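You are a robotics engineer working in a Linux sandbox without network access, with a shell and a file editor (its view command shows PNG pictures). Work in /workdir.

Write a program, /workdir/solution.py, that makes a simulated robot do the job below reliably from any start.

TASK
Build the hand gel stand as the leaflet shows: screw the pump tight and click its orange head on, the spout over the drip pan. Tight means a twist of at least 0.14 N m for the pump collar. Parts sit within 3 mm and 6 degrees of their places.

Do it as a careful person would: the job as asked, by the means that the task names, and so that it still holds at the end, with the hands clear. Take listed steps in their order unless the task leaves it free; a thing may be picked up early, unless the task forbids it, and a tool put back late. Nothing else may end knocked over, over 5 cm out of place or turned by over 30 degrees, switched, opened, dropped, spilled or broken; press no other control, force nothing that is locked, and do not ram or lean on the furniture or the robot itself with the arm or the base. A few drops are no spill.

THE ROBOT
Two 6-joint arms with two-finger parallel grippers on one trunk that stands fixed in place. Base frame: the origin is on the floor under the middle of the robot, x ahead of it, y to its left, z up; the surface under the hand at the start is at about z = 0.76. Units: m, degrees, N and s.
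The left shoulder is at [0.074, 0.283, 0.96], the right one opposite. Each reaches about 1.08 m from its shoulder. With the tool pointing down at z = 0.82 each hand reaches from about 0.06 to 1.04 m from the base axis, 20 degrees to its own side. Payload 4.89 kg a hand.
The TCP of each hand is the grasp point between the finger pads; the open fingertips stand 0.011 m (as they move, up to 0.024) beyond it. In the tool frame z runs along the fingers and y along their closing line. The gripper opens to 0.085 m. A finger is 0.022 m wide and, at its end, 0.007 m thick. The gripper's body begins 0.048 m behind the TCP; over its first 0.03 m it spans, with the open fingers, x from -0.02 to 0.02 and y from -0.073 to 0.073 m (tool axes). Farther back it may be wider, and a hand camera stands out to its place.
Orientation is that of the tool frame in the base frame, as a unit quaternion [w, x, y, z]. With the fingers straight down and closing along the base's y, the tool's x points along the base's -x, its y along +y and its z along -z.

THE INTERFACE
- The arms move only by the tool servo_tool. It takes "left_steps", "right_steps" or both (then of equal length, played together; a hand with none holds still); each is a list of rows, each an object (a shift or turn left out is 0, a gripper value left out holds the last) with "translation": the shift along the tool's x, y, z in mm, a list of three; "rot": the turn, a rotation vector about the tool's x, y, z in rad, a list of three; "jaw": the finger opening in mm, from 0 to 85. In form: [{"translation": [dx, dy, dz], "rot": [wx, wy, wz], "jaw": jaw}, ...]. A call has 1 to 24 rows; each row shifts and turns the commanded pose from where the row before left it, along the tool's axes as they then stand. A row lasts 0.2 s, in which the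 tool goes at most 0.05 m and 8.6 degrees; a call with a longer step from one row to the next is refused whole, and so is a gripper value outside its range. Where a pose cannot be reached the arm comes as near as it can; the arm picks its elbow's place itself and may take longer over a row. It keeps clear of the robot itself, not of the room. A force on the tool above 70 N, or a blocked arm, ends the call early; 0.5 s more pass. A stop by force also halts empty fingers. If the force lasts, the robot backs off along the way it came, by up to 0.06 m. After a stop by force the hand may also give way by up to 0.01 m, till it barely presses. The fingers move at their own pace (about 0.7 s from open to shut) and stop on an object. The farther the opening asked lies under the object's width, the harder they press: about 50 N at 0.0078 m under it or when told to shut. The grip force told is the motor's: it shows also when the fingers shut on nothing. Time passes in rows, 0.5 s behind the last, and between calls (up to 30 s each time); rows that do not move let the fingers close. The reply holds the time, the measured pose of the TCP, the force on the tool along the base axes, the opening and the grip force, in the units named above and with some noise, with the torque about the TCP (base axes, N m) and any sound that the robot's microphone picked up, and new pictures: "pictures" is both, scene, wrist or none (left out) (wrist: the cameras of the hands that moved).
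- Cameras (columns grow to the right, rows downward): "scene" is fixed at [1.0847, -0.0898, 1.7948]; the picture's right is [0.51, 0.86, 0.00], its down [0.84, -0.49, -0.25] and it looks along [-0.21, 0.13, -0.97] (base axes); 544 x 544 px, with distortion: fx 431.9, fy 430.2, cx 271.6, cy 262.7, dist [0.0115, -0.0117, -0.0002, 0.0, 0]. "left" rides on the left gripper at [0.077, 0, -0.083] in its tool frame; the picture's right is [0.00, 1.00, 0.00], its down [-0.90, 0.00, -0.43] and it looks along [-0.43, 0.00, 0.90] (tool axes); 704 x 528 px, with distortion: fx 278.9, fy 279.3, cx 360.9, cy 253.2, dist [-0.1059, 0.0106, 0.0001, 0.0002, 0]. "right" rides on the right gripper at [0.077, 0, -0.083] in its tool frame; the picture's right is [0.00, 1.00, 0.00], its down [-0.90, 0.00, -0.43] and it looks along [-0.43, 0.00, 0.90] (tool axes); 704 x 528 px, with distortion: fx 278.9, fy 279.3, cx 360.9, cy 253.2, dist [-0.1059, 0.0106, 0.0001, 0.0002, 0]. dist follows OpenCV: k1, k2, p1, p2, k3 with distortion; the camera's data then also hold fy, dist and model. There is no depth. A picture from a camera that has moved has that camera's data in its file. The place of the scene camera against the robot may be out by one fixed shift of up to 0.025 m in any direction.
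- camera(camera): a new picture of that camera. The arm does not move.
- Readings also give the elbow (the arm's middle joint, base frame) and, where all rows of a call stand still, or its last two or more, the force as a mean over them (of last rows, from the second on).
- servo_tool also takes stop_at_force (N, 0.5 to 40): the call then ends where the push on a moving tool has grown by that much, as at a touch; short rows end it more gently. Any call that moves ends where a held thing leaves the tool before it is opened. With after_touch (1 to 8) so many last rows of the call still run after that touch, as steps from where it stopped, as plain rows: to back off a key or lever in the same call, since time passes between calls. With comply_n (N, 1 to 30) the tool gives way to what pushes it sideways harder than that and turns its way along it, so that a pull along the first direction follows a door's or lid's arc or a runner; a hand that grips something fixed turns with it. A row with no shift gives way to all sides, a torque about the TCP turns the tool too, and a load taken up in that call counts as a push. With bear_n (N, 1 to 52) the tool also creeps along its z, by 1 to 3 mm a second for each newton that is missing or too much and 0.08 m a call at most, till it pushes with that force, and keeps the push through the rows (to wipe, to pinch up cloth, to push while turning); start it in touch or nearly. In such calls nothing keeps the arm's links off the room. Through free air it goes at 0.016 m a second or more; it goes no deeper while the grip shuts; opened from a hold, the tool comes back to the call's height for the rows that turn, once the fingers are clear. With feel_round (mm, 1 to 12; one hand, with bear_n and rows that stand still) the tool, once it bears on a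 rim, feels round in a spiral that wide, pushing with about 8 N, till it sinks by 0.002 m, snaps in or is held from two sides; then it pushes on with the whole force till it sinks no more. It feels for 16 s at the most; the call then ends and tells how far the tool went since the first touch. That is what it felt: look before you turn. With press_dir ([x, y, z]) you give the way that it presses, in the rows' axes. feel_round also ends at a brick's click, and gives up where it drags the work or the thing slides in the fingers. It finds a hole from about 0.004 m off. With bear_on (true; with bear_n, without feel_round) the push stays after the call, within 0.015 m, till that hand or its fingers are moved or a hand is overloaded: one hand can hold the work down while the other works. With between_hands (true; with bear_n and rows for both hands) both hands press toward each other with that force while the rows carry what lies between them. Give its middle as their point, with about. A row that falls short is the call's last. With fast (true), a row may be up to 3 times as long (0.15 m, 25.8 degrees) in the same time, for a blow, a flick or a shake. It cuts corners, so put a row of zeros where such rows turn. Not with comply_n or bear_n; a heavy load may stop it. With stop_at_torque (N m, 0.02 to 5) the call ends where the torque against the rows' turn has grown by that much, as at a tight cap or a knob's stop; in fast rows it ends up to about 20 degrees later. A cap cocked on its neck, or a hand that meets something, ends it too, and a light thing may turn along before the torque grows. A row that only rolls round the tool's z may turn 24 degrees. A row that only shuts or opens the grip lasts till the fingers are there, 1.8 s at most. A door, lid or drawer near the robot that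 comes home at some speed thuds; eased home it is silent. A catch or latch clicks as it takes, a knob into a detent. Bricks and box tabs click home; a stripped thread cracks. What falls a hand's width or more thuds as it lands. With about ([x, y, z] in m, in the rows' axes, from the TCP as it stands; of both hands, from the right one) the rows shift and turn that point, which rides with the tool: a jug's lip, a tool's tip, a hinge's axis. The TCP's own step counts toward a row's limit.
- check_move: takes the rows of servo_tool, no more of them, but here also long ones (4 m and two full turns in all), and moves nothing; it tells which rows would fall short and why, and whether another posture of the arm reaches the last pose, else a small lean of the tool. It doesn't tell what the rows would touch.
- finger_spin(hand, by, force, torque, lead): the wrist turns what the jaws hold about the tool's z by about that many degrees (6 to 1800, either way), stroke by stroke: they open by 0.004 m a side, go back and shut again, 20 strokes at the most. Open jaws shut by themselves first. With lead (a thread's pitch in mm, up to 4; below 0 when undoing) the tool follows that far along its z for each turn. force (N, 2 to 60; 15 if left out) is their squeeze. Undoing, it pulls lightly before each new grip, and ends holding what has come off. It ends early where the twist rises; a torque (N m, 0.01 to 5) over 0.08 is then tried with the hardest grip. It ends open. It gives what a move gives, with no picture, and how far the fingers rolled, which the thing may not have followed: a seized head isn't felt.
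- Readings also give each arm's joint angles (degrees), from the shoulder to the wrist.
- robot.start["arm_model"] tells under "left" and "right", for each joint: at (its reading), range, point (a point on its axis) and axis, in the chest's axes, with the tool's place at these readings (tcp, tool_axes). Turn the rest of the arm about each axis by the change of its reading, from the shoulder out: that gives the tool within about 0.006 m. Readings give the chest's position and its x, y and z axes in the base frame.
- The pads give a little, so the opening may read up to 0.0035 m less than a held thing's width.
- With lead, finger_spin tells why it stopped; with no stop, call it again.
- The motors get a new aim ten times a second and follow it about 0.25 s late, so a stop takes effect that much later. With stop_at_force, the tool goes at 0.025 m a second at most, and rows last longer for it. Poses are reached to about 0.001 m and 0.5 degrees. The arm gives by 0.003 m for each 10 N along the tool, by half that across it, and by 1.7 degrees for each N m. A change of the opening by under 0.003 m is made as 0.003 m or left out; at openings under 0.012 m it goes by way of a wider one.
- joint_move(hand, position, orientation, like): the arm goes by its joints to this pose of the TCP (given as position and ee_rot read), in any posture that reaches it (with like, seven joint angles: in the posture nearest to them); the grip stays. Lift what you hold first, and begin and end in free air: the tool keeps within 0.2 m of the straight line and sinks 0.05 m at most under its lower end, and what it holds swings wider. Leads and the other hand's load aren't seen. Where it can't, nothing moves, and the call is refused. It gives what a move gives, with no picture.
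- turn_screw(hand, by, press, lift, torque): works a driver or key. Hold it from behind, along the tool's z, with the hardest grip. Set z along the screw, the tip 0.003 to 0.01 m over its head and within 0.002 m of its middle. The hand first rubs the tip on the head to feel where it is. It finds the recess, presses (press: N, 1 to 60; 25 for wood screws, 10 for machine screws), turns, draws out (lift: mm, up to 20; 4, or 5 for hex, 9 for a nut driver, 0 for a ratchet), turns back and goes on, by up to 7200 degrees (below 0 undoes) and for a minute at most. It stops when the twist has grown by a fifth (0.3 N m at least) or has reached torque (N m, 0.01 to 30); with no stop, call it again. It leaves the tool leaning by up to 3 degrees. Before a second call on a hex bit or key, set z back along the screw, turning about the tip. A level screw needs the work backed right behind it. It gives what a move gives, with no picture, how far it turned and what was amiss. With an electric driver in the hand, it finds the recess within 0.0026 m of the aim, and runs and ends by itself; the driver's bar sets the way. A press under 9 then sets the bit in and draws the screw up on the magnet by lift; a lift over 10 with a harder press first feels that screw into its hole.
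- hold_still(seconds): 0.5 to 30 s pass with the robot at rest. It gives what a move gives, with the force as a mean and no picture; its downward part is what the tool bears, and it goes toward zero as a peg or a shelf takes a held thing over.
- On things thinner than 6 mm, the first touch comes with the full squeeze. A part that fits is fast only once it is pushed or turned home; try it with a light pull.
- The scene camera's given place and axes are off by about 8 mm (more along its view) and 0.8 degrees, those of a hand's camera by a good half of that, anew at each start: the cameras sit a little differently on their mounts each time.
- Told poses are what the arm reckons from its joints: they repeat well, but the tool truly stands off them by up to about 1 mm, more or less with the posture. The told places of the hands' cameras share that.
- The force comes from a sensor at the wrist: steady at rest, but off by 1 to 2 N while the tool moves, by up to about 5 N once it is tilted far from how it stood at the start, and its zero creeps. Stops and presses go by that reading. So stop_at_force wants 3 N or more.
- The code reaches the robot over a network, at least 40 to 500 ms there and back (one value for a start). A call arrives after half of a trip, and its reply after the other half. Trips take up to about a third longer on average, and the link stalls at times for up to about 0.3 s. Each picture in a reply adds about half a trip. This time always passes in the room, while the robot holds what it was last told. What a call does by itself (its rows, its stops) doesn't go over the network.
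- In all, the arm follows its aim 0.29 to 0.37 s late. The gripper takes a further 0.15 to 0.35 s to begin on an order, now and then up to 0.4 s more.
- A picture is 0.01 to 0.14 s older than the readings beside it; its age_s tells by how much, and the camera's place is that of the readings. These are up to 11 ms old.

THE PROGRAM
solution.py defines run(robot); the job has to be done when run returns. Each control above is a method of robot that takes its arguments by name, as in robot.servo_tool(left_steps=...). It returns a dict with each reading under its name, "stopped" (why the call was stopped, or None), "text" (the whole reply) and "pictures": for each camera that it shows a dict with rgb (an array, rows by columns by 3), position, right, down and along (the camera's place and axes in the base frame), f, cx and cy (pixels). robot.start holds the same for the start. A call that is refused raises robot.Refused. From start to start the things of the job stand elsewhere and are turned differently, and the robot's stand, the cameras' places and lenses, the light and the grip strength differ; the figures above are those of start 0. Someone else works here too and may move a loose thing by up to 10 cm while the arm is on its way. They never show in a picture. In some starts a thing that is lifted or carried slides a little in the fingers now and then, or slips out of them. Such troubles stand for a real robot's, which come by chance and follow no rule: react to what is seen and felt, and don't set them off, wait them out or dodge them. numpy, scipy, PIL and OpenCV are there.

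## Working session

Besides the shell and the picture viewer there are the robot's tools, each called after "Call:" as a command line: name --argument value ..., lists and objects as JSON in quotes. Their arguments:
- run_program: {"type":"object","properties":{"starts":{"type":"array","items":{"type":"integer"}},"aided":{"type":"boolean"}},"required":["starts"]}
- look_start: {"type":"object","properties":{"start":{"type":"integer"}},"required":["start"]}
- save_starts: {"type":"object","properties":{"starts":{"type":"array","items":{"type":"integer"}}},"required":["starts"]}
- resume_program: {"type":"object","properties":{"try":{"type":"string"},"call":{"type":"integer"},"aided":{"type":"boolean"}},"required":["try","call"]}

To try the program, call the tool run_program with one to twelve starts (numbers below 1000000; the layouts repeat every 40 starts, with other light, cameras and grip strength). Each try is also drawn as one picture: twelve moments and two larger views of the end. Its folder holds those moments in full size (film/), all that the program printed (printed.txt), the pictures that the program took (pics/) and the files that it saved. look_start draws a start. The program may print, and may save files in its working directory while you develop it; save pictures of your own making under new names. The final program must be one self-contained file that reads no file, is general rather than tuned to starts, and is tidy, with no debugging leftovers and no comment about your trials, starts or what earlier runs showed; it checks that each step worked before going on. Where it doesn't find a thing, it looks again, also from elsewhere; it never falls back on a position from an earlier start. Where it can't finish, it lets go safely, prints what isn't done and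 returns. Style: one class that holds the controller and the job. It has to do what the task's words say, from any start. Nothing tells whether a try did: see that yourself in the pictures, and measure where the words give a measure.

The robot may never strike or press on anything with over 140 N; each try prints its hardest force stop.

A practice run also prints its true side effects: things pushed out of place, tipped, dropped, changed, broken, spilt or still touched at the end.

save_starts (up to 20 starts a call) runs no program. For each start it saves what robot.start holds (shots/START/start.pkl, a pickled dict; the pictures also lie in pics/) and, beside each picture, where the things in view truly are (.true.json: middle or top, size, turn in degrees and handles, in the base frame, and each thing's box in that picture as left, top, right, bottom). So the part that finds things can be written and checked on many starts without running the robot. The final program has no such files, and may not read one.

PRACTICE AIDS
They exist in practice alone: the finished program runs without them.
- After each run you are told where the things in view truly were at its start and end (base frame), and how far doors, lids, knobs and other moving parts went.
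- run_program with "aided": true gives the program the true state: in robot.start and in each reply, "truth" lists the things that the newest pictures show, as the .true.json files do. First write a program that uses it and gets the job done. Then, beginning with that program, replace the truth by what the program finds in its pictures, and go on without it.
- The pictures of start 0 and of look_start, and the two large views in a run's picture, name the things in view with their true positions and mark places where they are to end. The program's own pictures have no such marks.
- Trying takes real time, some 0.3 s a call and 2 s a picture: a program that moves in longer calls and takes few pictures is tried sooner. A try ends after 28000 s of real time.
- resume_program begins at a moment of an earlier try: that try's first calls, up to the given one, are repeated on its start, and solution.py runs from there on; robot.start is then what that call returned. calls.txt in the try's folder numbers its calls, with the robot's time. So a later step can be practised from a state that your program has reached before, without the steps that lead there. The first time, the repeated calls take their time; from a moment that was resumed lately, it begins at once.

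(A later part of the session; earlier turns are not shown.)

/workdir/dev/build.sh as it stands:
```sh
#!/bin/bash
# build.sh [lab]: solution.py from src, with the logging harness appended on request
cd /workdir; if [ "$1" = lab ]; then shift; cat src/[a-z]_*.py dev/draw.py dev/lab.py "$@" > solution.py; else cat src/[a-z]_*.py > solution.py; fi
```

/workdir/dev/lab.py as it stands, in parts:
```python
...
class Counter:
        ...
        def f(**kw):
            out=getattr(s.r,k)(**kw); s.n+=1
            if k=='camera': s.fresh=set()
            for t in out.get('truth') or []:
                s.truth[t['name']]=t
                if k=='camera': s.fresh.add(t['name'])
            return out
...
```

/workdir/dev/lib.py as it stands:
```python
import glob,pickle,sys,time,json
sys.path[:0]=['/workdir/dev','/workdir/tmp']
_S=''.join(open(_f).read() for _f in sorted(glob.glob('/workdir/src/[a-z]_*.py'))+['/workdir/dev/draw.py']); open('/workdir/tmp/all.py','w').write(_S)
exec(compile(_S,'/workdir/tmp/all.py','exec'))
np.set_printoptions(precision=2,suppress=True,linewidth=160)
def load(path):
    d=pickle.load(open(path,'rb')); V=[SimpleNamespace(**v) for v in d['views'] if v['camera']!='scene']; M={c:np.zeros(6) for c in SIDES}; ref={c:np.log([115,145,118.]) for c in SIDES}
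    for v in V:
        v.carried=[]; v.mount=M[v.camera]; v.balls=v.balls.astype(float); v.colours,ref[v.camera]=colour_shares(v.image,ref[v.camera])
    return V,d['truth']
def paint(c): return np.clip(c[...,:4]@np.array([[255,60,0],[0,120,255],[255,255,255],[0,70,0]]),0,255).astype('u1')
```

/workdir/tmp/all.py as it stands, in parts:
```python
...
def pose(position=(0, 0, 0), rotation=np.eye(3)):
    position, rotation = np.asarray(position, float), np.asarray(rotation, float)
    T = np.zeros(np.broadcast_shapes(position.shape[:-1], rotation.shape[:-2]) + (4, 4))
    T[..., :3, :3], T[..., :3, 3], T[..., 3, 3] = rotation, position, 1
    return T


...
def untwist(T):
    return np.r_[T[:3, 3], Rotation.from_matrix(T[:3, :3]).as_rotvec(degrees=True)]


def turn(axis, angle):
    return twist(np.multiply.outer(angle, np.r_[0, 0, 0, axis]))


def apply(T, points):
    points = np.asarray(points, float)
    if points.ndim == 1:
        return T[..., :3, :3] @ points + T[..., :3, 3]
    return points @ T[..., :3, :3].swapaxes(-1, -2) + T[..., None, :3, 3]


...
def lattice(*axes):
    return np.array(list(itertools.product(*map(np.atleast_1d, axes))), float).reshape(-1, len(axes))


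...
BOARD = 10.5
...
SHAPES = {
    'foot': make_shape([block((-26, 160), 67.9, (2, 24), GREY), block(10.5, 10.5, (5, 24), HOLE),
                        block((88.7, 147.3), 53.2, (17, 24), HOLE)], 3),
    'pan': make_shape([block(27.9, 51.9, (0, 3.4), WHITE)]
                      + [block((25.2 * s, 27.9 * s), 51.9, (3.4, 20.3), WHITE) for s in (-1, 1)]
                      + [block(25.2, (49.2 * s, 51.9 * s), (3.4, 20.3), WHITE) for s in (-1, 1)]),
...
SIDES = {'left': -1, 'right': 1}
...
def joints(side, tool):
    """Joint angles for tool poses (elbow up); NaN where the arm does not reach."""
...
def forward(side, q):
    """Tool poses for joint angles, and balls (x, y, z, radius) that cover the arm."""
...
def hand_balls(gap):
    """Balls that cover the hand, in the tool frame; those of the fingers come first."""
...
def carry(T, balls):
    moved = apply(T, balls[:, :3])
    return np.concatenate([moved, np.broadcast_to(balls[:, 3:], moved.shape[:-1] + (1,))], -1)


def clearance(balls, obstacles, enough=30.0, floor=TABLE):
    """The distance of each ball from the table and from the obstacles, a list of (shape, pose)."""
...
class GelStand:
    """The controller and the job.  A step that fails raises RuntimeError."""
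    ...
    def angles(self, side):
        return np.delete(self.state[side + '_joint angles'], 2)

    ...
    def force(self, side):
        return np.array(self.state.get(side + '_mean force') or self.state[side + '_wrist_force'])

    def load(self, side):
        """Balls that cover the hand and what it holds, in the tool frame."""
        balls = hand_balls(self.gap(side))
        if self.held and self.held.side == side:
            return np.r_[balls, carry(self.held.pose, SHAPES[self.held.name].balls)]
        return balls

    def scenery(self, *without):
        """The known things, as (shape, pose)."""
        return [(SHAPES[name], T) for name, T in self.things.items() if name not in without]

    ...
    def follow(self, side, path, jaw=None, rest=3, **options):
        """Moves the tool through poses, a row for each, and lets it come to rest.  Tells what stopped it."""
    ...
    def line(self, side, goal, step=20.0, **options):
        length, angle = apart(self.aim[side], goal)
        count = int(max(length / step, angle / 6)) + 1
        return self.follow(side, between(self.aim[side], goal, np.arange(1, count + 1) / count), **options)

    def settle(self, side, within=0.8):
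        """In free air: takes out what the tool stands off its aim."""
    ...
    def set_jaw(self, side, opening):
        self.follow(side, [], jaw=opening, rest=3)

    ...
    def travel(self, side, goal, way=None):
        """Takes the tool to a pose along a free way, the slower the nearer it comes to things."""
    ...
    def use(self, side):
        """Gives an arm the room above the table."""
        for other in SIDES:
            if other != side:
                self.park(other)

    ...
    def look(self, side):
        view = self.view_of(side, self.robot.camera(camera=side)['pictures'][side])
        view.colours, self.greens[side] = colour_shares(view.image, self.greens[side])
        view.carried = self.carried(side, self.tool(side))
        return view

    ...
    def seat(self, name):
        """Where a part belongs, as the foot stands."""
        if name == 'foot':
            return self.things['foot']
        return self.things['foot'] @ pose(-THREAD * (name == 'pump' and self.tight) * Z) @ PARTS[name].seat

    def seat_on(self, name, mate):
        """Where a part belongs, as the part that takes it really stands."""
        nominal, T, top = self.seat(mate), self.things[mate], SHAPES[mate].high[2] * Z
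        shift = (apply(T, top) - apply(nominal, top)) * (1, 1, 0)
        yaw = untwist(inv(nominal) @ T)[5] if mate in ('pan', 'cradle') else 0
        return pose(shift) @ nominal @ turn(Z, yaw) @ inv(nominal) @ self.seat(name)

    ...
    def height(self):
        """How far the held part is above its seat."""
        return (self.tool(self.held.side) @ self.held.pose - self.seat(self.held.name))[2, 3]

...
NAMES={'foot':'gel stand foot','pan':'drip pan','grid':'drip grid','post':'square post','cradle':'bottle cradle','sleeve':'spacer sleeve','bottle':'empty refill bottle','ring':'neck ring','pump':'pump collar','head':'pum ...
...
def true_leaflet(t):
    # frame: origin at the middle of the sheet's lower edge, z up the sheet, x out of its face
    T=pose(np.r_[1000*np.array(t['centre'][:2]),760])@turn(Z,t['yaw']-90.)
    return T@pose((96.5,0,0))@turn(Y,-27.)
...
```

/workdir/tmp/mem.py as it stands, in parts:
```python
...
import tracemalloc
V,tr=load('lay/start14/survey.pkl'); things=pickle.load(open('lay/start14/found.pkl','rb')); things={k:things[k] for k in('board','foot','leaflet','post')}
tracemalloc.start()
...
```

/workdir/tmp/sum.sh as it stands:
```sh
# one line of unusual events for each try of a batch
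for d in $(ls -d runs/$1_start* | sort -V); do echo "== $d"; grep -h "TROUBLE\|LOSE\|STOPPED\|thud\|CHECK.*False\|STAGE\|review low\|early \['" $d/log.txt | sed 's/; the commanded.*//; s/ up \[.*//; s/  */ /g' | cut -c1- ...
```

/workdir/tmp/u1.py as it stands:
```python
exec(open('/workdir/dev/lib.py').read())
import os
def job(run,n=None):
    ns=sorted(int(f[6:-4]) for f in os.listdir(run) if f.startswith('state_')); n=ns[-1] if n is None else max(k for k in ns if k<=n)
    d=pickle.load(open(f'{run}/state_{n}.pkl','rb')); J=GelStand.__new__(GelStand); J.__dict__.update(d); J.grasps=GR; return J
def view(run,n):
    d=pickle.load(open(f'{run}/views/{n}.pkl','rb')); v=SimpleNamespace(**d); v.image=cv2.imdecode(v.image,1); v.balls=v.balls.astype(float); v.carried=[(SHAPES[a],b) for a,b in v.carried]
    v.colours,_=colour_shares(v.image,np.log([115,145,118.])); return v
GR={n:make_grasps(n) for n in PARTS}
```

View /workdir/tmp/m.png

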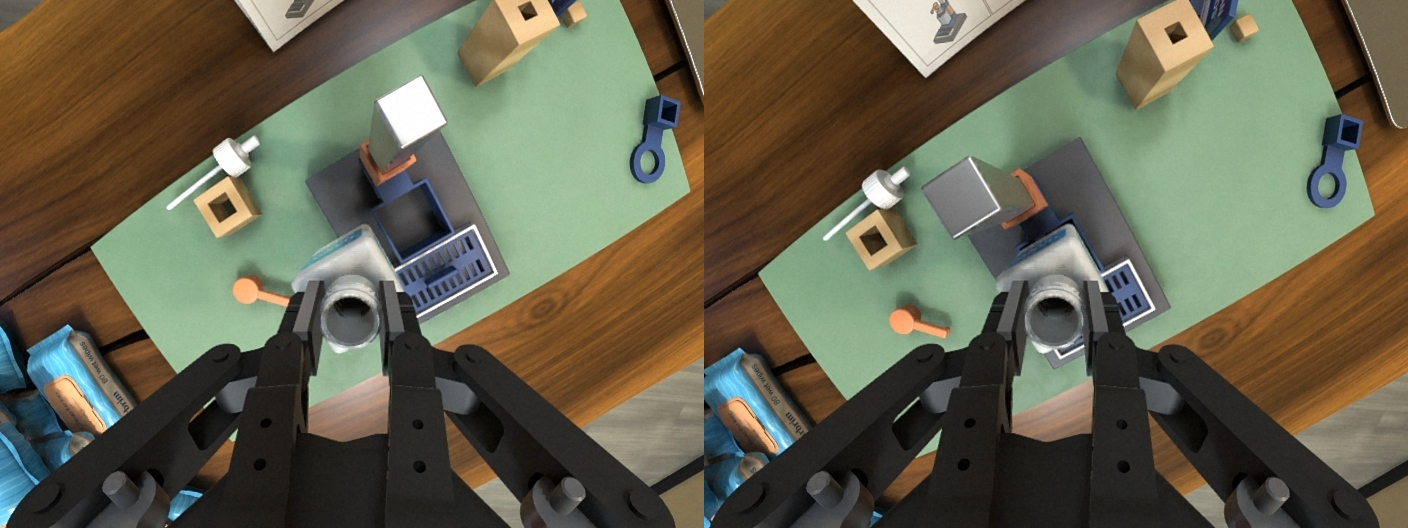

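```bash
cd /workdir && cat > dev/x4.py <<'EOF'
def arm_test(robot):
    J=GelStand(robot); k=int(os.getcwd().split('start')[1]); J.things=pickle.load(open(f'/workdir/lay/start{k}/found.pkl','rb')); J.unseen=None
    for side in SIDES: J.line(side,pose(60*Z)@J.aim[side])
    side='right'; J.use(side); J.set_jaw(side,10); L=J.things['leaflet']; sheet_=[(SHAPES['leaflet'],L)]
    print('leaflet',L[:3,3],L[:3,1],untwist(inv(true_leaflet(J.robot.truth[NAMES['leaflet']]))@L) if NAMES['leaflet'] in J.robot.truth else None)
    corner=apply(L,(0,-210,297)); print('corner',corner)
    r=corner[:2]-(60,-420); base=np.degrees(np.arctan2(r[1],r[0])-np.arcsin(138/norm(r)))
    for across in (-45,-25,0,30,70,120,200):
        sw=base+np.degrees(across/norm(r))
        def Q(lift): return np.array([sw,lift,22,lift+22-25,90,0])
        def gap(lift): return clearance(forward(side,Q(lift))[1],sheet_,100,-1e3)
        lift=50
        while gap(lift).min()>22 and lift<100: lift+=.1
        try: J.travel(side,forward(side,Q(lift))[0])
        except RuntimeError as e: print(across,e); continue
        l0=lift
        for i in range(45):
            lift+=.15
            tool,B=forward(side,Q(lift))
            if clearance(carry(tool,hand_balls(10)),J.scenery(),100).min()<15: print('hand near'); break
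            st=J.follow(side,[tool],rest=1); q=J.angles(side); lag=lift-q[1]
            if st or lag>.45: break
        g=gap(lift); kk=g.argmin(); B=forward(side,Q(lift))[1]
        print('across',across,'swing %.1f lift %.2f'%(sw,lift),'read',q,'ball',kk,'clear %.1f'%g[kk],apply(inv(L),B[kk,:3]),'elbow',np.array(J.state['right_elbow'])*1000,st,flush=True)
        J.aim[side]=J.tool(side); J.line(side,forward(side,Q(l0-3))[0])
def bottle_test(robot):
    J=GelStand(robot); v=pickle.load(open('/workdir/runs/035_start18/views/268.pkl','rb')); J.things=v['things']; J.state=dict(robot.start); side='right'
    J.held=SimpleNamespace(**v['held']); J.aim={s:J.tool(s) for s in SIDES}; h=J.held
    twin=inv(J.seat('bottle'))@h.goal; place=J.seat_on('bottle','cradle')@twin
    def tr():
        J.look(side); return [(k[-6:],t['yaw'],t['tilt'],t['centre']) for k,t in J.robot.truth.items() if k in('empty refill bottle','bottle cradle')]
    for x,y,yaw in ((0,0,0),(-1,0,2),(-1,0,-2),(0,0,0)):
        at=lambda z: pose((x,y,z))@place@turn(Z,yaw)@inv(h.pose)
        J.line(side,at(34),step=3); J.settle(side); F0=J.force(side); print('TRY',x,y,yaw)
        for z in np.arange(30,14,-1.5):
            J.line(side,at(z),step=1); F=J.force(side)-F0; print('  z %.1f h %.1f'%(z,J.height()),'F',F,'M',np.array(J.state['right_ft_torque'])*100,flush=True)
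            if F[2]>13: break
        print(tr())
def run(robot):
    (bottle_test if robot.start['clock']>0 else arm_test)(robot)
EOF
echo /workdir/runs/035_start18/state_$(ls runs/035_start18 | grep state_ | sed 's/state_//;s/.pkl//' | sort -n | awk '$1<=270' | tail -1).pkl > dev/resume.txt; cat dev/resume.txt; dev/build.sh lab dev/x4.py; python -c "import solution"
```

```text
/workdir/runs/035_start18/state_248.pkl
```

Call:
run_program --starts '[14,17]' --aided true

```text
start 14: the program crashed; ended at 19 s after 6 calls; force stops 0; side effects: gel stand leaflet is still touched; picture: runs/036_start14/film.png
truly, at the start (base frame, m): drip pan middle [0.995, -0.385, 0.77], turned 72.0 degrees; drip grid middle [0.706, -0.404, 0.785], turned -124.0 degrees; square post middle [0.695, -0.28, 0.866], turned 90.0 degrees; bottle cradle middle [0.874, -0.264, 0.786], turned 111.0 degrees; spacer sleeve middle [0.835, -0.517, 0.774], turned 37.0 degrees; empty refill bottle middle [0.639, 0.204, 0.826], turned -4.0 degrees; neck ring middle [0.855, 0.175, 0.781], turned 81.0 degrees; hand gel sign middle [0.591, 0.083, 0.781], turned -87.0 degrees; pump collar middle [0.756, 0.028, 0.788], turned 145.0 degrees; pump head middle [0.98, -0.059, 0.769], turned -27.0 degrees; gel stand leaflet middle [0.467, -0.039, 0.893], turned 93.0 degrees
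truly, at the end (base frame, m): drip pan middle [0.995, -0.385, 0.77], turned 72.0 degrees; drip grid middle [0.706, -0.404, 0.785], turned -124.0 degrees; square post middle [0.695, -0.28, 0.866], turned 90.0 degrees; bottle cradle middle [0.804, -0.269, 0.786], turned 114.0 degrees; spacer sleeve middle [0.835, -0.517, 0.774], turned 37.0 degrees; empty refill bottle middle [0.639, 0.204, 0.826], turned -4.0 degrees; neck ring middle [0.855, 0.175, 0.781], turned 81.0 degrees; hand gel sign middle [0.59, 0.083, 0.781], turned -87.0 degrees; pump collar middle [0.744, 0.015, 0.787], turned -135.0 degrees; pump head middle [0.98, -0.059, 0.769], turned -27.0 degrees; gel stand foot middle [0.807, -0.13, 0.783], turned 90.0 degrees; green parts board middle [0.79, -0.13, 0.808], turned 90.0 degrees; wet wipe pack middle [0.792, -0.612, 0.785], turned 176.0 degrees; spray bottle middle [0.42, 0.59, 0.895], turned -70.0 degrees; wet wipe pack middle [0.899, -0.659, 0.836], turned 173.0 degrees; wet wipe pack middle [1.066, -0.638, 0.785], turned 140.0 degrees
leaflet [562.4 -35.1 760.2] [-0.  1. -0.] [-0.8 -1.1  0.6 -0.3 -1.5 -0.1]
corner [ 431.  -250.9 1021.9]
hand near
Traceback (most recent call last):
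  File "solution.py", line 1821, in run
    (bottle_test if robot.start['clock']>0 else arm_test)(robot)
    ~~~~~~~~~~~~~~~~~~~~~~~~~~~~~~~~~~~~~~~~~~~~~~~~~~~~~^^^^^^^
  File "solution.py", line 1805, in arm_test
    print('across',across,'swing %.1f lift %.2f'%(sw,lift),'read',q,'ball',kk,'clear %.1f'%g[kk],apply(inv(L),B[kk,:3]),'elbow',np.array(J.state['right_elbow'])*1000,st,flush=True)
                                                                  ^
UnboundLocalError: cannot access local variable 'q' where it is not associated with a value

start 17: the program ran to its end; ended at 140 s after 110 calls; force stops 0; side effects: none; picture: runs/036_start17/film.png
truly, at the start (base frame, m): drip pan middle [0.934, -0.321, 0.777], turned -149.0 degrees; drip grid middle [0.721, -0.303, 0.785], turned 121.0 degrees; square post middle [0.645, -0.18, 0.866], turned 90.0 degrees; bottle cradle middle [0.851, -0.194, 0.786], turned -33.0 degrees; spacer sleeve middle [0.541, -0.326, 0.774], turned -97.0 degrees; empty refill bottle middle [0.75, 0.12, 0.826], turned 94.0 degrees; neck ring middle [0.899, 0.117, 0.78], turned -31.0 degrees; hand gel sign middle [0.589, 0.196, 0.816], turned -171.0 degrees; pump collar middle [0.593, 0.01, 0.777], turned 0.0 degrees; pump head middle [0.903, -0.07, 0.78], turned 110.0 degrees; gel stand leaflet middle [0.399, 0.0, 0.893], turned 92.0 degrees; wet wipe pack middle [0.742, -0.512, 0.785], turned 176.0 degrees; gel stand foot middle [0.757, -0.03, 0.783], turned 90.0 degrees; wet wipe pack middle [0.758, -0.615, 0.876], turned 93.0 degrees; green parts board middle [0.74, -0.03, 0.808], turned 90.0 degrees; wet wipe pack middle [0.848, -0.559, 0.836], turned 173.0 degrees
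truly, at the end (base frame, m): drip pan middle [0.934, -0.305, 0.77], turned -166.0 degrees; drip grid middle [0.697, -0.267, 0.785], turned 123.0 degrees; square post middle [0.617, -0.145, 0.866], turned 92.0 degrees; bottle cradle middle [0.824, -0.155, 0.786], turned -31.0 degrees; spacer sleeve middle [0.533, -0.325, 0.774], turned -88.0 degrees; empty refill bottle middle [0.714, 0.156, 0.826], turned 95.0 degrees; neck ring middle [0.886, 0.141, 0.777], turned -56.0 degrees; hand gel sign middle [0.557, 0.251, 0.814], turned 165.0 degrees; pump collar middle [0.57, 0.033, 0.777], turned 94.0 degrees; pump head middle [0.871, -0.029, 0.78], turned 111.0 degrees; gel stand leaflet middle [0.392, 0.009, 0.893], turned 91.0 degrees; green parts board middle [0.707, 0.008, 0.808], turned 92.0 degrees; gel stand foot middle [0.724, 0.009, 0.783], turned 92.0 degrees; kitchen scale middle [0.71, 0.45, 0.769], turned 90.0 degrees; spray bottle middle [0.37, 0.69, 0.895], turned -70.0 degrees; kitchen scale tare button middle [0.796, 0.505, 0.779], slid to -0.0 (shut 0.0, open 0.002)
truly, parts that move: kitchen scale tare button slides from 0 (shut) to 2 (open) mm: -0 at the start, -0 to -0 on the way, -0 at the end
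leaflet [494.7   3.4 760.7] [-0.  1. -0.] [-0.3  0.   1.  -0.3 -0.7 -0.1]
corner [ 363.3 -209.9 1024.4]
hand near
across -45 swing 5.8 lift 69.25 read [ 5.8 68.8 22.4 66.4 90.2  0.2] ball 8 clear 10.4 [  -6.4 -253.   351.2] elbow [ 454.1 -373.  1113.1] None
hand near
across -25 swing 8.9 lift 70.15 read [ 8.8 70.5 21.  66.4 89.8 -0.3] ball 9 clear -0.8 [  23.1 -233.5  345.4] elbow [ 455.1 -352.  1102.1] None
hand near
across 0 swing 12.7 lift 69.90 read [12.7 70.  21.2 66.2 89.7  0.3] ball 9 clear -1.9 [  12.  -213.2  352.9] elbow [ 448.  -325.9 1105.1] None
hand near
across 30 swing 17.4 lift 69.65 read [17.5 69.4 21.7 66.3 90.3  0.1] ball 9 clear 6.4 [  -2.8 -190.   362.4] elbow [ 437.1 -294.  1109.9] None
hand near
across 70 swing 23.6 lift 69.75 read [23.6 69.9 21.3 66.3 90.  -0.3] ball 10 clear 14.6 [  10.6 -147.9  370. ] elbow [ 422.8 -254.  1105.9] None
hand near
across 120 swing 31.4 lift 69.65 read [23.6 69.9 21.3 66.3 90.  -0.3] ball 12 clear 20.7 [  31.3 -134.   375.1] elbow [ 396.1 -206.8 1109. ] None
200 the right arm did not get through: None
```

Call:
resume_program --try "035_start18" --call 270 --aided true

```text
start 18: the program ran to its end; ended at 772 s after 52 calls; force stops 0; side effects: gs bottle is still touched; picture: runs/037_start18/film.png
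truly, at the start (base frame, m): drip pan middle [1.003, -0.009, 0.77], turned 172.0 degrees; drip grid middle [0.697, -0.382, 0.78], turned 162.0 degrees; square post middle [0.695, -0.18, 0.866], turned 90.0 degrees; bottle cradle middle [0.913, -0.161, 0.786], turned 65.0 degrees; spacer sleeve middle [0.671, -0.286, 0.799], turned 8.0 degrees; empty refill bottle middle [0.8, 0.12, 0.826], turned 94.0 degrees; neck ring middle [0.861, 0.269, 0.781], turned 52.0 degrees; hand gel sign middle [0.663, 0.198, 0.816], turned 136.0 degrees; pump collar middle [0.638, -0.179, 0.788], turned -81.0 degrees; pump head middle [0.953, 0.073, 0.78], turned 106.0 degrees; kitchen scale middle [0.76, 0.45, 0.769], turned 90.0 degrees; gel stand leaflet middle [0.448, 0.105, 0.893], turned 94.0 degrees; kitchen scale tare button middle [0.846, 0.505, 0.779], slid to -0.0 (shut 0.0, open 0.002); green parts board middle [0.79, -0.03, 0.808], turned 90.0 degrees; gel stand foot middle [0.807, -0.03, 0.783], turned 90.0 degrees
truly, at the end (base frame, m): drip pan middle [0.857, -0.03, 0.798], turned -90.0 degrees; drip grid middle [0.857, -0.03, 0.806], turned -90.0 degrees; square post middle [0.74, -0.03, 0.871], turned 90.0 degrees; bottle cradle middle [0.774, -0.029, 0.81], turned 90.0 degrees; spacer sleeve middle [0.739, -0.029, 0.853], turned 0.0 degrees; empty refill bottle middle [0.797, -0.029, 0.866], turned -180.0 degrees; neck ring middle [0.861, 0.269, 0.781], turned 52.0 degrees; hand gel sign middle [0.663, 0.198, 0.816], turned 136.0 degrees; pump collar middle [0.658, -0.178, 0.788], turned 3.0 degrees; pump head middle [0.79, -0.201, 0.78], turned 134.0 degrees; gel stand foot middle [0.807, -0.03, 0.783], turned 90.0 degrees; green parts board middle [0.79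, -0.03, 0.808], turned 90.0 degrees; spray bottle middle [0.42, 0.69, 0.895], turned -70.0 degrees; gel stand leaflet middle [0.461, 0.138, 0.893], turned 96.0 degrees
truly, parts that move: kitchen scale tare button slides from 0 (shut) to 2 (open) mm: -0 at the start, -0 to -0 on the way, -0 at the end
4.7 F [ 0.3  0.5 -0.3] M [-20.  -5.   3.]
  z 22.5 h 22.6 F [0.3 0.5 0.4] M [-18.  -7.   3.]
  z 21.0 h 21.7 F [0.3 0.3 0.6] M [-18.  -9.   2.]
  z 19.5 h 19.6 F [-0.1 -0.8  0. ] M [  3. -13.  -4.]
  z 18.0 h 18.4 F [ 0.2 -0.5  0.2] M [ -3. -12.  -1.]
  z 16.5 h 16.2 F [ 0.4 -0.1  0.2] M [-8. -2.  1.]
  z 15.0 h 15.4 F [ 0.3 -0.1  0.3] M [-6. -7.  0.]
[('cradle', 90.0, 0, [0.775, -0.029, 0.81]), ('bottle', -180.0, 0, [0.797, -0.029, 0.866])]
TRY -1 0 2
  z 30.0 h 29.9 F [-0.2 -0.   0.1] M [-13. -10.  -1.]
  z 28.5 h 28.9 F [-0.3 -0.2  0.5] M [-12. -12.   0.]
  z 27.0 h 27.3 F [ 0.1 -1.   1.7] M [-2. -5. -2.]
  z 25.5 h 27.2 F [ 0.4 -1.1  3.4] M [ 5. -3. -3.]
  z 24.0 h 26.9 F [ 1.2 -1.5  7. ] M [ 6. -4. -4.]
  z 22.5 h 26.9 F [ 2.5 -2.1  9. ] M [-1. -4. -3.]
  z 21.0 h 26.5 F [ 2.8 -2.4 11.6] M [-17.   0.   3.]
  z 19.5 h 19.1 F [ 1.5 -1.2  3.2] M [ 1. -5. -2.]
  z 18.0 h 18.1 F [ 1.  -0.4  0.6] M [ -6. -13.  -2.]
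  z 16.5 h 17.0 F [0.7 0.2 1.2] M [-19.  -8.   1.]
  z 15.0 h 14.9 F [ 0.8 -0.3  0.6] M [ -8. -21.  -2.]
[('cradle', 92.0, 0, [0.774, -0.029, 0.81]), ('bottle', -178.0, 1, [0.796, -0.029, 0.865])]
TRY -1 0 -2
  z 30.0 h 30.3 F [0.3 0.7 0.2] M [-18.  -2.   3.]
  z 28.5 h 28.3 F [-0.1  0.3  1.1] M [-17. -14.   0.]
  z 27.0 h 28.0 F [0.7 0.3 2.9] M [-20. -12.   3.]
  z 25.5 h 26.7 F [ 0.5 -0.3  3.9] M [-24. -10.   3.]
  z 24.0 h 26.7 F [0.7 0.4 5.8] M [-25.  -2.   3.]
  z 22.5 h 22.3 F [ 0.4 -0.2  2.8] M [  2. -13.  -3.]
  z 21.0 h 21.5 F [ 0.3 -0.8  1.3] M [-18. -17.   4.]
  z 19.5 h 19.6 F [ 0.2 -0.3  1.5] M [-21. -14.   3.]
  z 18.0 h 18.4 F [ 0.2 -0.6  1. ] M [-10. -10.   1.]
  z 16.5 h 16.6 F [0.6 0.  0.6] M [-18.  -1.   2.]
  z 15.0 h 15.5 F [0.4 0.4 0.4] M [-15.  -3.   2.]
[('cradle', 90.0, 0, [0.774, -0.029, 0.81]), ('bottle', 178.0, 1, [0.796, -0.029, 0.866])]
TRY 0 0 0
  z 30.0 h 30.1 F [-0.6  0.7  0.5] M [-14. -18.  -1.]
  z 28.5 h 29.2 F [-0.6  0.8  1.1] M [-17. -19.   0.]
  z 27.0 h 27.2 F [-0.   0.7  1.1] M [-13. -13.   1.]
  z 25.5 h 26.2 F [-0.4  0.7  1. ] M [-14. -19.   0.]
  z 24.0 h 24.1 F [-0.3  0.5  1.4] M [-14. -18.  -1.]
  z 22.5 h 22.9 F [0.4 0.9 1.6] M [-19. -10.   2.]
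  z 21.0 h 20.8 F [-0.2  0.2  1. ] M [ -5. -13.  -1.]
  z 19.5 h 19.8 F [-0.1 -0.5  1. ] M [  2. -14.  -2.]
  z 18.0 h 17.8 F [-0.8  0.1  0.9] M [ -3. -25.  -3.]
  z 16.5 h 16.7 F [-0.4 -0.3  0.7] M [  0. -14.  -3.]
  z 15.0 h 15.5 F [-0.8  0.2  0.1] M [ -6. -22.  -3.]
[('cradle', 90.0, 0, [0.774, -0.029, 0.81]), ('bottle', -180.0, 1, [0.797, -0.029, 0.866])]
```

```bash
cd /workdir
cat > tmp/u2.py <<'EOF'
import pickle,glob,os,sys,numpy as np
for run in sorted(glob.glob('/workdir/runs/%s_start*'%sys.argv[1]),key=lambda r:int(r.split('start')[1])):
    last={}; out=[]
    for n in sorted(int(f[:-4]) for f in os.listdir(run+'/views')):
        tr=pickle.load(open(f'{run}/views/{n}.pkl','rb'))['truth']
        for k in ('gel stand leaflet','green parts board','gel stand foot'):
            if k in tr:
                c=np.array(tr[k]['centre'])*1000
                if k in last and np.abs(c-last[k][1]).max()>1.5: out.append('%s %d..%d %s'%(k.split()[-1],last[k][0],n,(c-last[k][1]).round().astype(int).tolist())); last[k]=(n,c)
                else: last[k]=(n,last[k][1] if k in last else c)
    print(run.split('/')[-1],'last leaflet view',last.get('gel stand leaflet',[0])[0],'; '.join(out))
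EOF
python tmp/u2.py 035; cut -c1-150 runs/036_start17/moves.txt | awk '$5!="arm_test"' | tail -22
```

```text
035_start0 last leaflet view 249 
035_start2 last leaflet view 583 
035_start5 last leaflet view 692 
035_start8 last leaflet view 723 
035_start9 last leaflet view 530 
035_start10 last leaflet view 241 
035_start14 last leaflet view 114 
035_start17 last leaflet view 511 
035_start18 last leaflet view 586 leaflet 58..110 [13, 33, 0]
035_start21 last leaflet view 606 
035_start25 last leaflet view 285 
035_start39 last leaflet view 767 
1 4.2 l 7 line arm_test [ 534.5  170.3 1194. ] gap 85.0/0 F [-0.2 -0.3 -0.1] M 0.07 -0.03 -0.01  
2 6.0 r 6 line arm_test [ 653.1 -282.4 1127.8] gap 85.0/0 F [0.4 0.2 0.3] M -0.03 0.06 -0.01  
3 9.5 l 14 travel park [ 400.1  560.  1200. ] gap 85.0/0 F [-0.3  0.3 -0. ] M 0.01 0.00 -0.01  
4 11.5 r 3 set_jaw arm_test [ 653.1 -282.4 1127.9] gap 9.5/0 F [0.6 0.3 0.2] M -0.05 0.08 -0.01  
5 14.4 r 11 travel arm_test [ 813.9 -209.2  875.3] gap 9.5/0 F [0.7 0.  0.8] M -0.02 -0.03 0.02  
22 33.0 r 7 line arm_test [ 803.9 -210.4  915.7] gap 9.5/0 F [ 1.  -0.2  0.3] M 0.05 0.07 0.00  
23 34.7 r 5 travel arm_test [ 799.4 -169.2  883.7] gap 9.5/0 F [ 1.  -0.7  0.4] M 0.10 0.06 -0.03  
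50 63.9 r 8 line arm_test [ 788.4 -170.9  923.9] gap 9.5/0 F [0.5 0.2 0.6] M -0.04 0.00 0.02  
51 65.8 r 6 travel arm_test [ 780.1 -119.8  884.6] gap 9.5/0 F [ 1.4 -0.2  0.5] M 0.06 0.09 -0.01  
77 93.9 r 8 line arm_test [ 769.7 -123.1  923.7] gap 9.5/0 F [ 0.5 -0.   0.3] M 0.00 0.00 0.00  
78 95.8 r 6 travel arm_test [755.4 -62.3 867.7] gap 9.5/0 F [0.6 0.2 0.5] M 0.00 -0.05 0.01  
79 97.2 r 4 line settle [756.9 -61.5 870.3] gap 9.5/0 F [ 1.  -0.1  0.3] M 0.02 0.07 -0.01  
96 115.9 r 7 line arm_test [747.5 -65.1 907.1] gap 9.5/0 F [ 1.  -0.7  0.7] M 0.09 0.09 -0.05  
97 118.0 r 7 travel arm_test [718.5  13.6 847.3] gap 9.5/0 F [ 0.6 -0.5  1. ] M 0.19 -0.08 -0.07  
104 126.0 r 6 line arm_test [709.1  10.1 884.8] gap 9.5/0 F [ 0.6 -0.5  0.8] M 0.07 0.04 -0.04  
105 128.6 r 9 travel arm_test [660.9  93.4 843.1] gap 6.7/0 F [ 10.1 -21.7  21. ] M 0.67 0.18 -0.16  
106 130.0 r 4 line settle [660.4  94.7 843.5] gap 3.9/0 F [ 21.8 -36.4  33. ] M 1.15 0.48 -0.36  
107 131.4 r 4 line settle [655.1 101.6 843.3] gap 4.8/0 F [ 23.4 -29.7  46.8] M 1.35 0.56 -0.49  
108 133.1 r 5 line arm_test [635.7 104.9 854.8] gap 9.2/0 F [ 1.8 -5.3 -0.7] M 0.02 0.05 -0.04  
109 138.6 r 24 travel arm_test [514.7 222.5 808.8] gap 9.5/0 F [ 0.  -0.4  0.8] M 0.07 -0.03 -0.01  
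110 139.8 r 3 travel arm_test [514.6 222.6 808.9] gap 9.5/0 F [-0.  -0.5  0.8] M 0.06 -0.01 -0.01  
```

View /workdir/runs/036_start14/film.png

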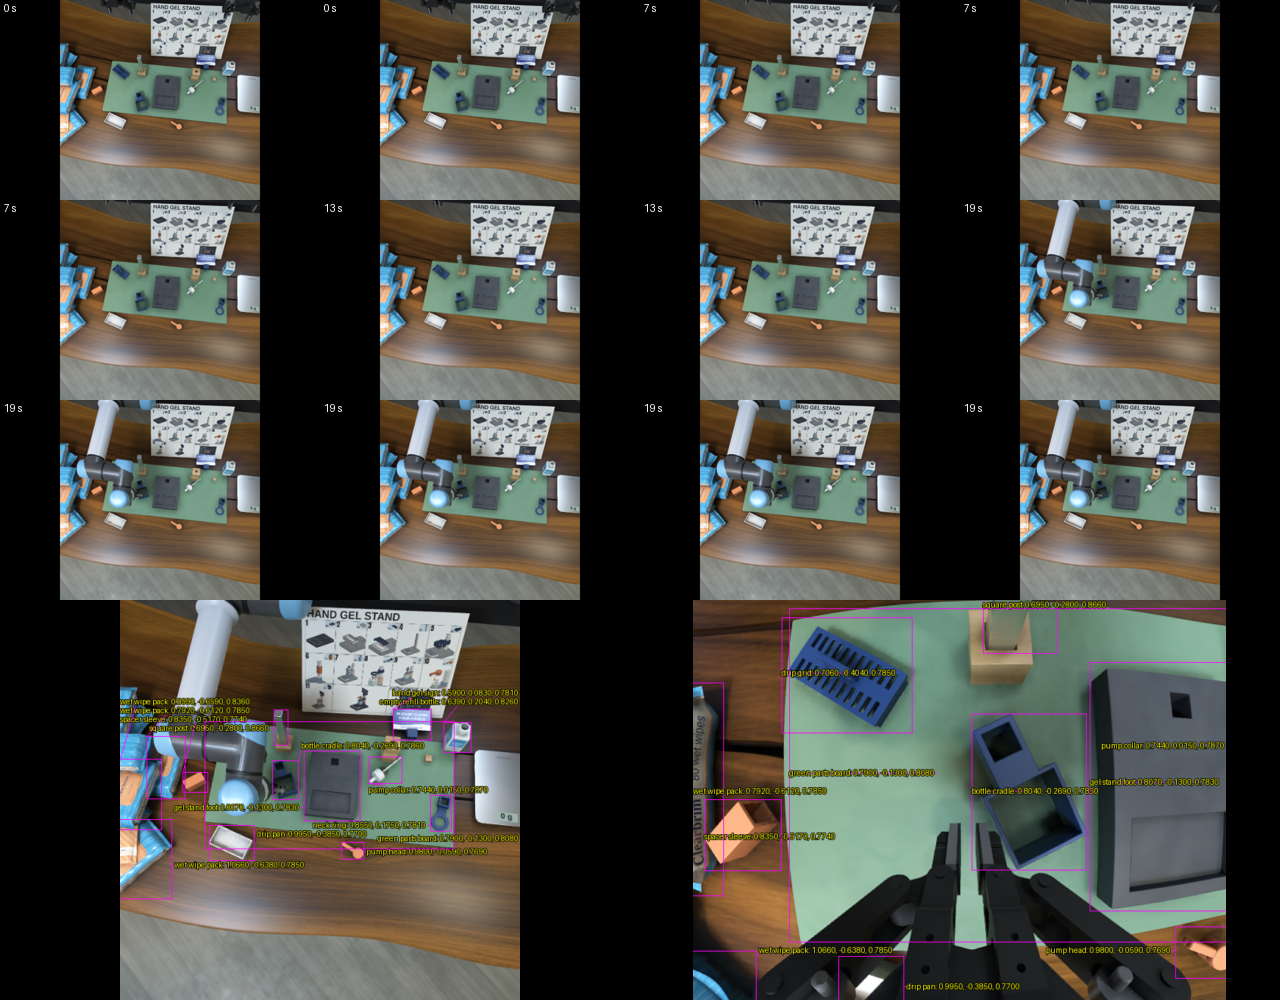

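```bash
cd /workdir && cat runs/036_start14/moves.txt | cut -c1-140 | tail -2; cat > tmp/u3.py <<'EOF'
exec(open('/workdir/tmp/u1.py').read())
def local(q,L,side='right'):
    s=SIDES[side]; sw,li=np.radians(q[:2]); out=np.array([np.cos(sw),np.sin(s*sw),0]); ac=s*np.cross(Z,out); al=out*np.sin(li)+Z*np.cos(li); up=np.cross(al,np.cross(Z,out))
    knee=np.array([60,-420*s,960])+425*al; P=apply(L,lattice(0,np.arange(-210,211,2),297))-knee
    return np.c_[P@al,P@ac,P@up]
def rep(tag,q,L):
    P=local(q,L); rad=np.hypot(P[:,0],P[:,2]); d=np.hypot(np.maximum(rad-60,0),np.maximum(abs(P[:,1]-142)-70,0))+np.minimum(np.maximum(rad-60,abs(P[:,1]-142)-70),0); k=d.argmin()
    t=np.hypot(P[:,1]-138,P[:,2])+1e3*(P[:,0]>0)
    print(tag,np.round(q[:3],1),'cyl dist %.1f at along %.0f across %.0f radial %.0f'%(d[k],P[k,0],P[k,1],rad[k]),'| tube axis dist %.0f along %.0f'%(t.min(),P[t.argmin(),0]))
L14=pickle.load(open('lay/start14/found.pkl','rb'))['leaflet']; L17=pickle.load(open('lay/start17/found.pkl','rb'))['leaflet']
v=view('runs/035_start14',118); tool=v.tool@pose(50*Z); rep('blocked goal',joints('right',tool),L14); rep('5 before',joints('right',v.tool@pose(45*Z)),L14); rep('standoff',joints('right',v.tool),L14)
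corner=apply(L14,(0,-210,297)); r=corner[:2]-(60,-420); sw=np.degrees(np.arctan2(r[1],r[0])-np.arcsin(138/norm(r)))+np.degrees(-45/norm(r)); lift=50
while clearance(forward('right',np.array([sw,lift,22,lift-3,90,0]))[1],[(SHAPES['leaflet'],L14)],100,-1e3).min()>22: lift+=.1
rep('touched',np.array([sw,lift,22]),L14)
for q in ([5.8,68.8,22],[8.8,70.5,21],[12.7,70,21],[17.5,69.4,21],[23.6,69.9,21]): rep('free17',np.array(q),L17)
run='runs/035_start18'; L=job(run,58).things['leaflet']
for n in sorted(int(f[:-4]) for f in os.listdir(run+'/views')):
    if 58<=n<=110:
        v=view(run,n); tr=v.truth.get('gel stand leaflet')
        if v.camera=='right': rep('18 n%d %s'%(n,tr and tr['centre']),joints('right',v.tool),L)
        if n in(66,85): rep('   goal',joints('right',v.tool@pose(50*Z)),L)
EOF
python tmp/u3.py
```

```text
5 17.2 r 16 travel arm_test [ 843.  -307.3  833.3] gap 9.1/0 F [-0.7  1.1 -0.2] M -0.15 -0.07 0.06  
6 19.0 r 4 line settle [ 842.5 -307.7  829.9] gap 9.1/0 F [-1.1  1.3 -0.6] M -0.17 -0.11 0.08  
blocked goal [ 4.3 70.5 41.8] cyl dist 21.7 at along -42 across 211 radial 82 | tube axis dist 69 along -44
5 before [ 4.1 69.8 42.6] cyl dist 26.2 at along -44 across 212 radial 86 | tube axis dist 74 along -45
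standoff [ 2.4 64.1 48.7] cyl dist 63.9 at along -58 across 153 radial 124 | tube axis dist 110 along -58
touched [-1.6 70.  22. ] cyl dist 29.9 at along -60 across 179 radial 90 | tube axis dist 79 along -60
free17 [ 5.8 68.8 22. ] cyl dist 54.1 at along -98 across 214 radial 114 | tube axis dist 70 along -101
free17 [ 8.8 70.5 21. ] cyl dist 39.6 at along -85 across 215 radial 99 | tube axis dist 55 along -91
free17 [12.7 70.  21. ] cyl dist 31.8 at along -68 across 215 radial 92 | tube axis dist 56 along -82
free17 [17.5 69.4 21. ] cyl dist 27.0 at along -45 across 213 radial 87 | tube axis dist 66 along -67
free17 [23.6 69.9 21. ] cyl dist 22.0 at along -29 across 162 radial 82 | tube axis dist 73 along -41
18 n58 [0.448, 0.105, 0.893] [31.2 49.6 67.2] cyl dist 197.5 at along -28 across 81 radial 258 | tube axis dist 262 along -28
18 n60 None [18.5 61.8 46.2] cyl dist 92.4 at along -9 across 182 radial 152 | tube axis dist 159 along -9
18 n63 None [11.8 66.5 36.9] cyl dist 53.7 at along -20 across 233 radial 110 | tube axis dist 143 along -20
18 n66 None [15.4 66.7 40. ] cyl dist 52.3 at along -7 across 206 radial 112 | tube axis dist 131 along -7
   goal [16.5 74.3 30.9] cyl dist -2.8 at along 8 across 198 radial 57 | tube axis dist 1082 along 8
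18 n71 None [16.6 71.4 30.3] cyl dist 18.8 at along 5 across 197 radial 79 | tube axis dist 1098 along 5
18 n73 None [-4.5 40.  84.5] cyl dist 245.1 at along -163 across 339 radial 269 | tube axis dist 294 along -163
18 n79 None [ 9.2 67.3 33.9] cyl dist 57.6 at along -29 across 251 radial 102 | tube axis dist 150 along -29
18 n82 None [19.1 71.4 29.2] cyl dist 22.5 at along 13 across 177 radial 83 | tube axis dist 1091 along 13
18 n85 None [ 6.6 73.  27.4] cyl dist 56.6 at along -32 across 269 radial 63 | tube axis dist 142 along -32
   goal [ 8.5 79.7 19.8] cyl dist 43.5 at along -20 across 255 radial 22 | tube axis dist 118 along -20
18 n90 None [ 8.5 76.8 19.1] cyl dist 43.6 at along -21 across 256 radial 37 | tube axis dist 122 along -21
18 n92 None [-13.6  48.8  67.7] cyl dist 238.8 at along -177 across 388 radial 222 | tube axis dist 283 along -177
18 n98 None [-9.1 53.  51.3] cyl dist 205.0 at along -144 across 365 radial 196 | tube axis dist 263 along -144
18 n100 None [11.5 52.5 59.7] cyl dist 152.1 at along -59 across 234 radial 210 | tube axis dist 224 along -59
18 n103 None [-2.  55.3 50.9] cyl dist 164.0 at along -104 across 324 radial 179 | tube axis dist 237 along -104
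18 n108 None [-2.  55.6 51.1] cyl dist 162.7 at along -103 across 325 radial 177 | tube axis dist 236 along -103
18 n110 [0.461, 0.138, 0.893] [19.9 62.8 35.9] cyl dist 87.1 at along -2 across 171 radial 147 | tube axis dist 151 along -2
```

```bash
cd /workdir && ls runs/036_start14/film runs/036_start17/film runs/035_start14/film | tr '\n' ' '; python - <<'EOF'
import cv2,glob,numpy as np
a=cv2.imread(sorted(glob.glob('/workdir/runs/036_start14/film/*'))[-1]); print(a.shape)
ims=[cv2.resize(a[:200,100:400],None,fx=3,fy=3,interpolation=cv2.INTER_CUBIC)]
cv2.imwrite('/workdir/tmp/m.png',np.hstack([ims[0],cv2.resize(cv2.imread(sorted(glob.glob('/workdir/runs/036_start17/film/*'))[5]),(600,600))]))
EOF
```

```text
runs/035_start14/film: 00_0s.png 01_21s.png 02_48s.png 03_66s.png 04_84s.png 05_110s.png 06_160s.png 07_204s.png 08_259s.png 09_314s.png 10_395s.png 11_461s.png  runs/036_start14/film: 00_0s.png 01_0s.png 02_7s.png 03_7s.png 04_7s.png 05_13s.png 06_13s.png 07_19s.png 08_19s.png 09_19s.png 10_19s.png 11_19s.png  runs/036_start17/film: 00_0s.png 01_12s.png 02_28s.png 03_39s.png 04_49s.png 05_60s.png 06_76s.png 07_87s.png 08_97s.png 09_109s.png 10_129s.png 11_140s.png (400, 640, 3)
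```

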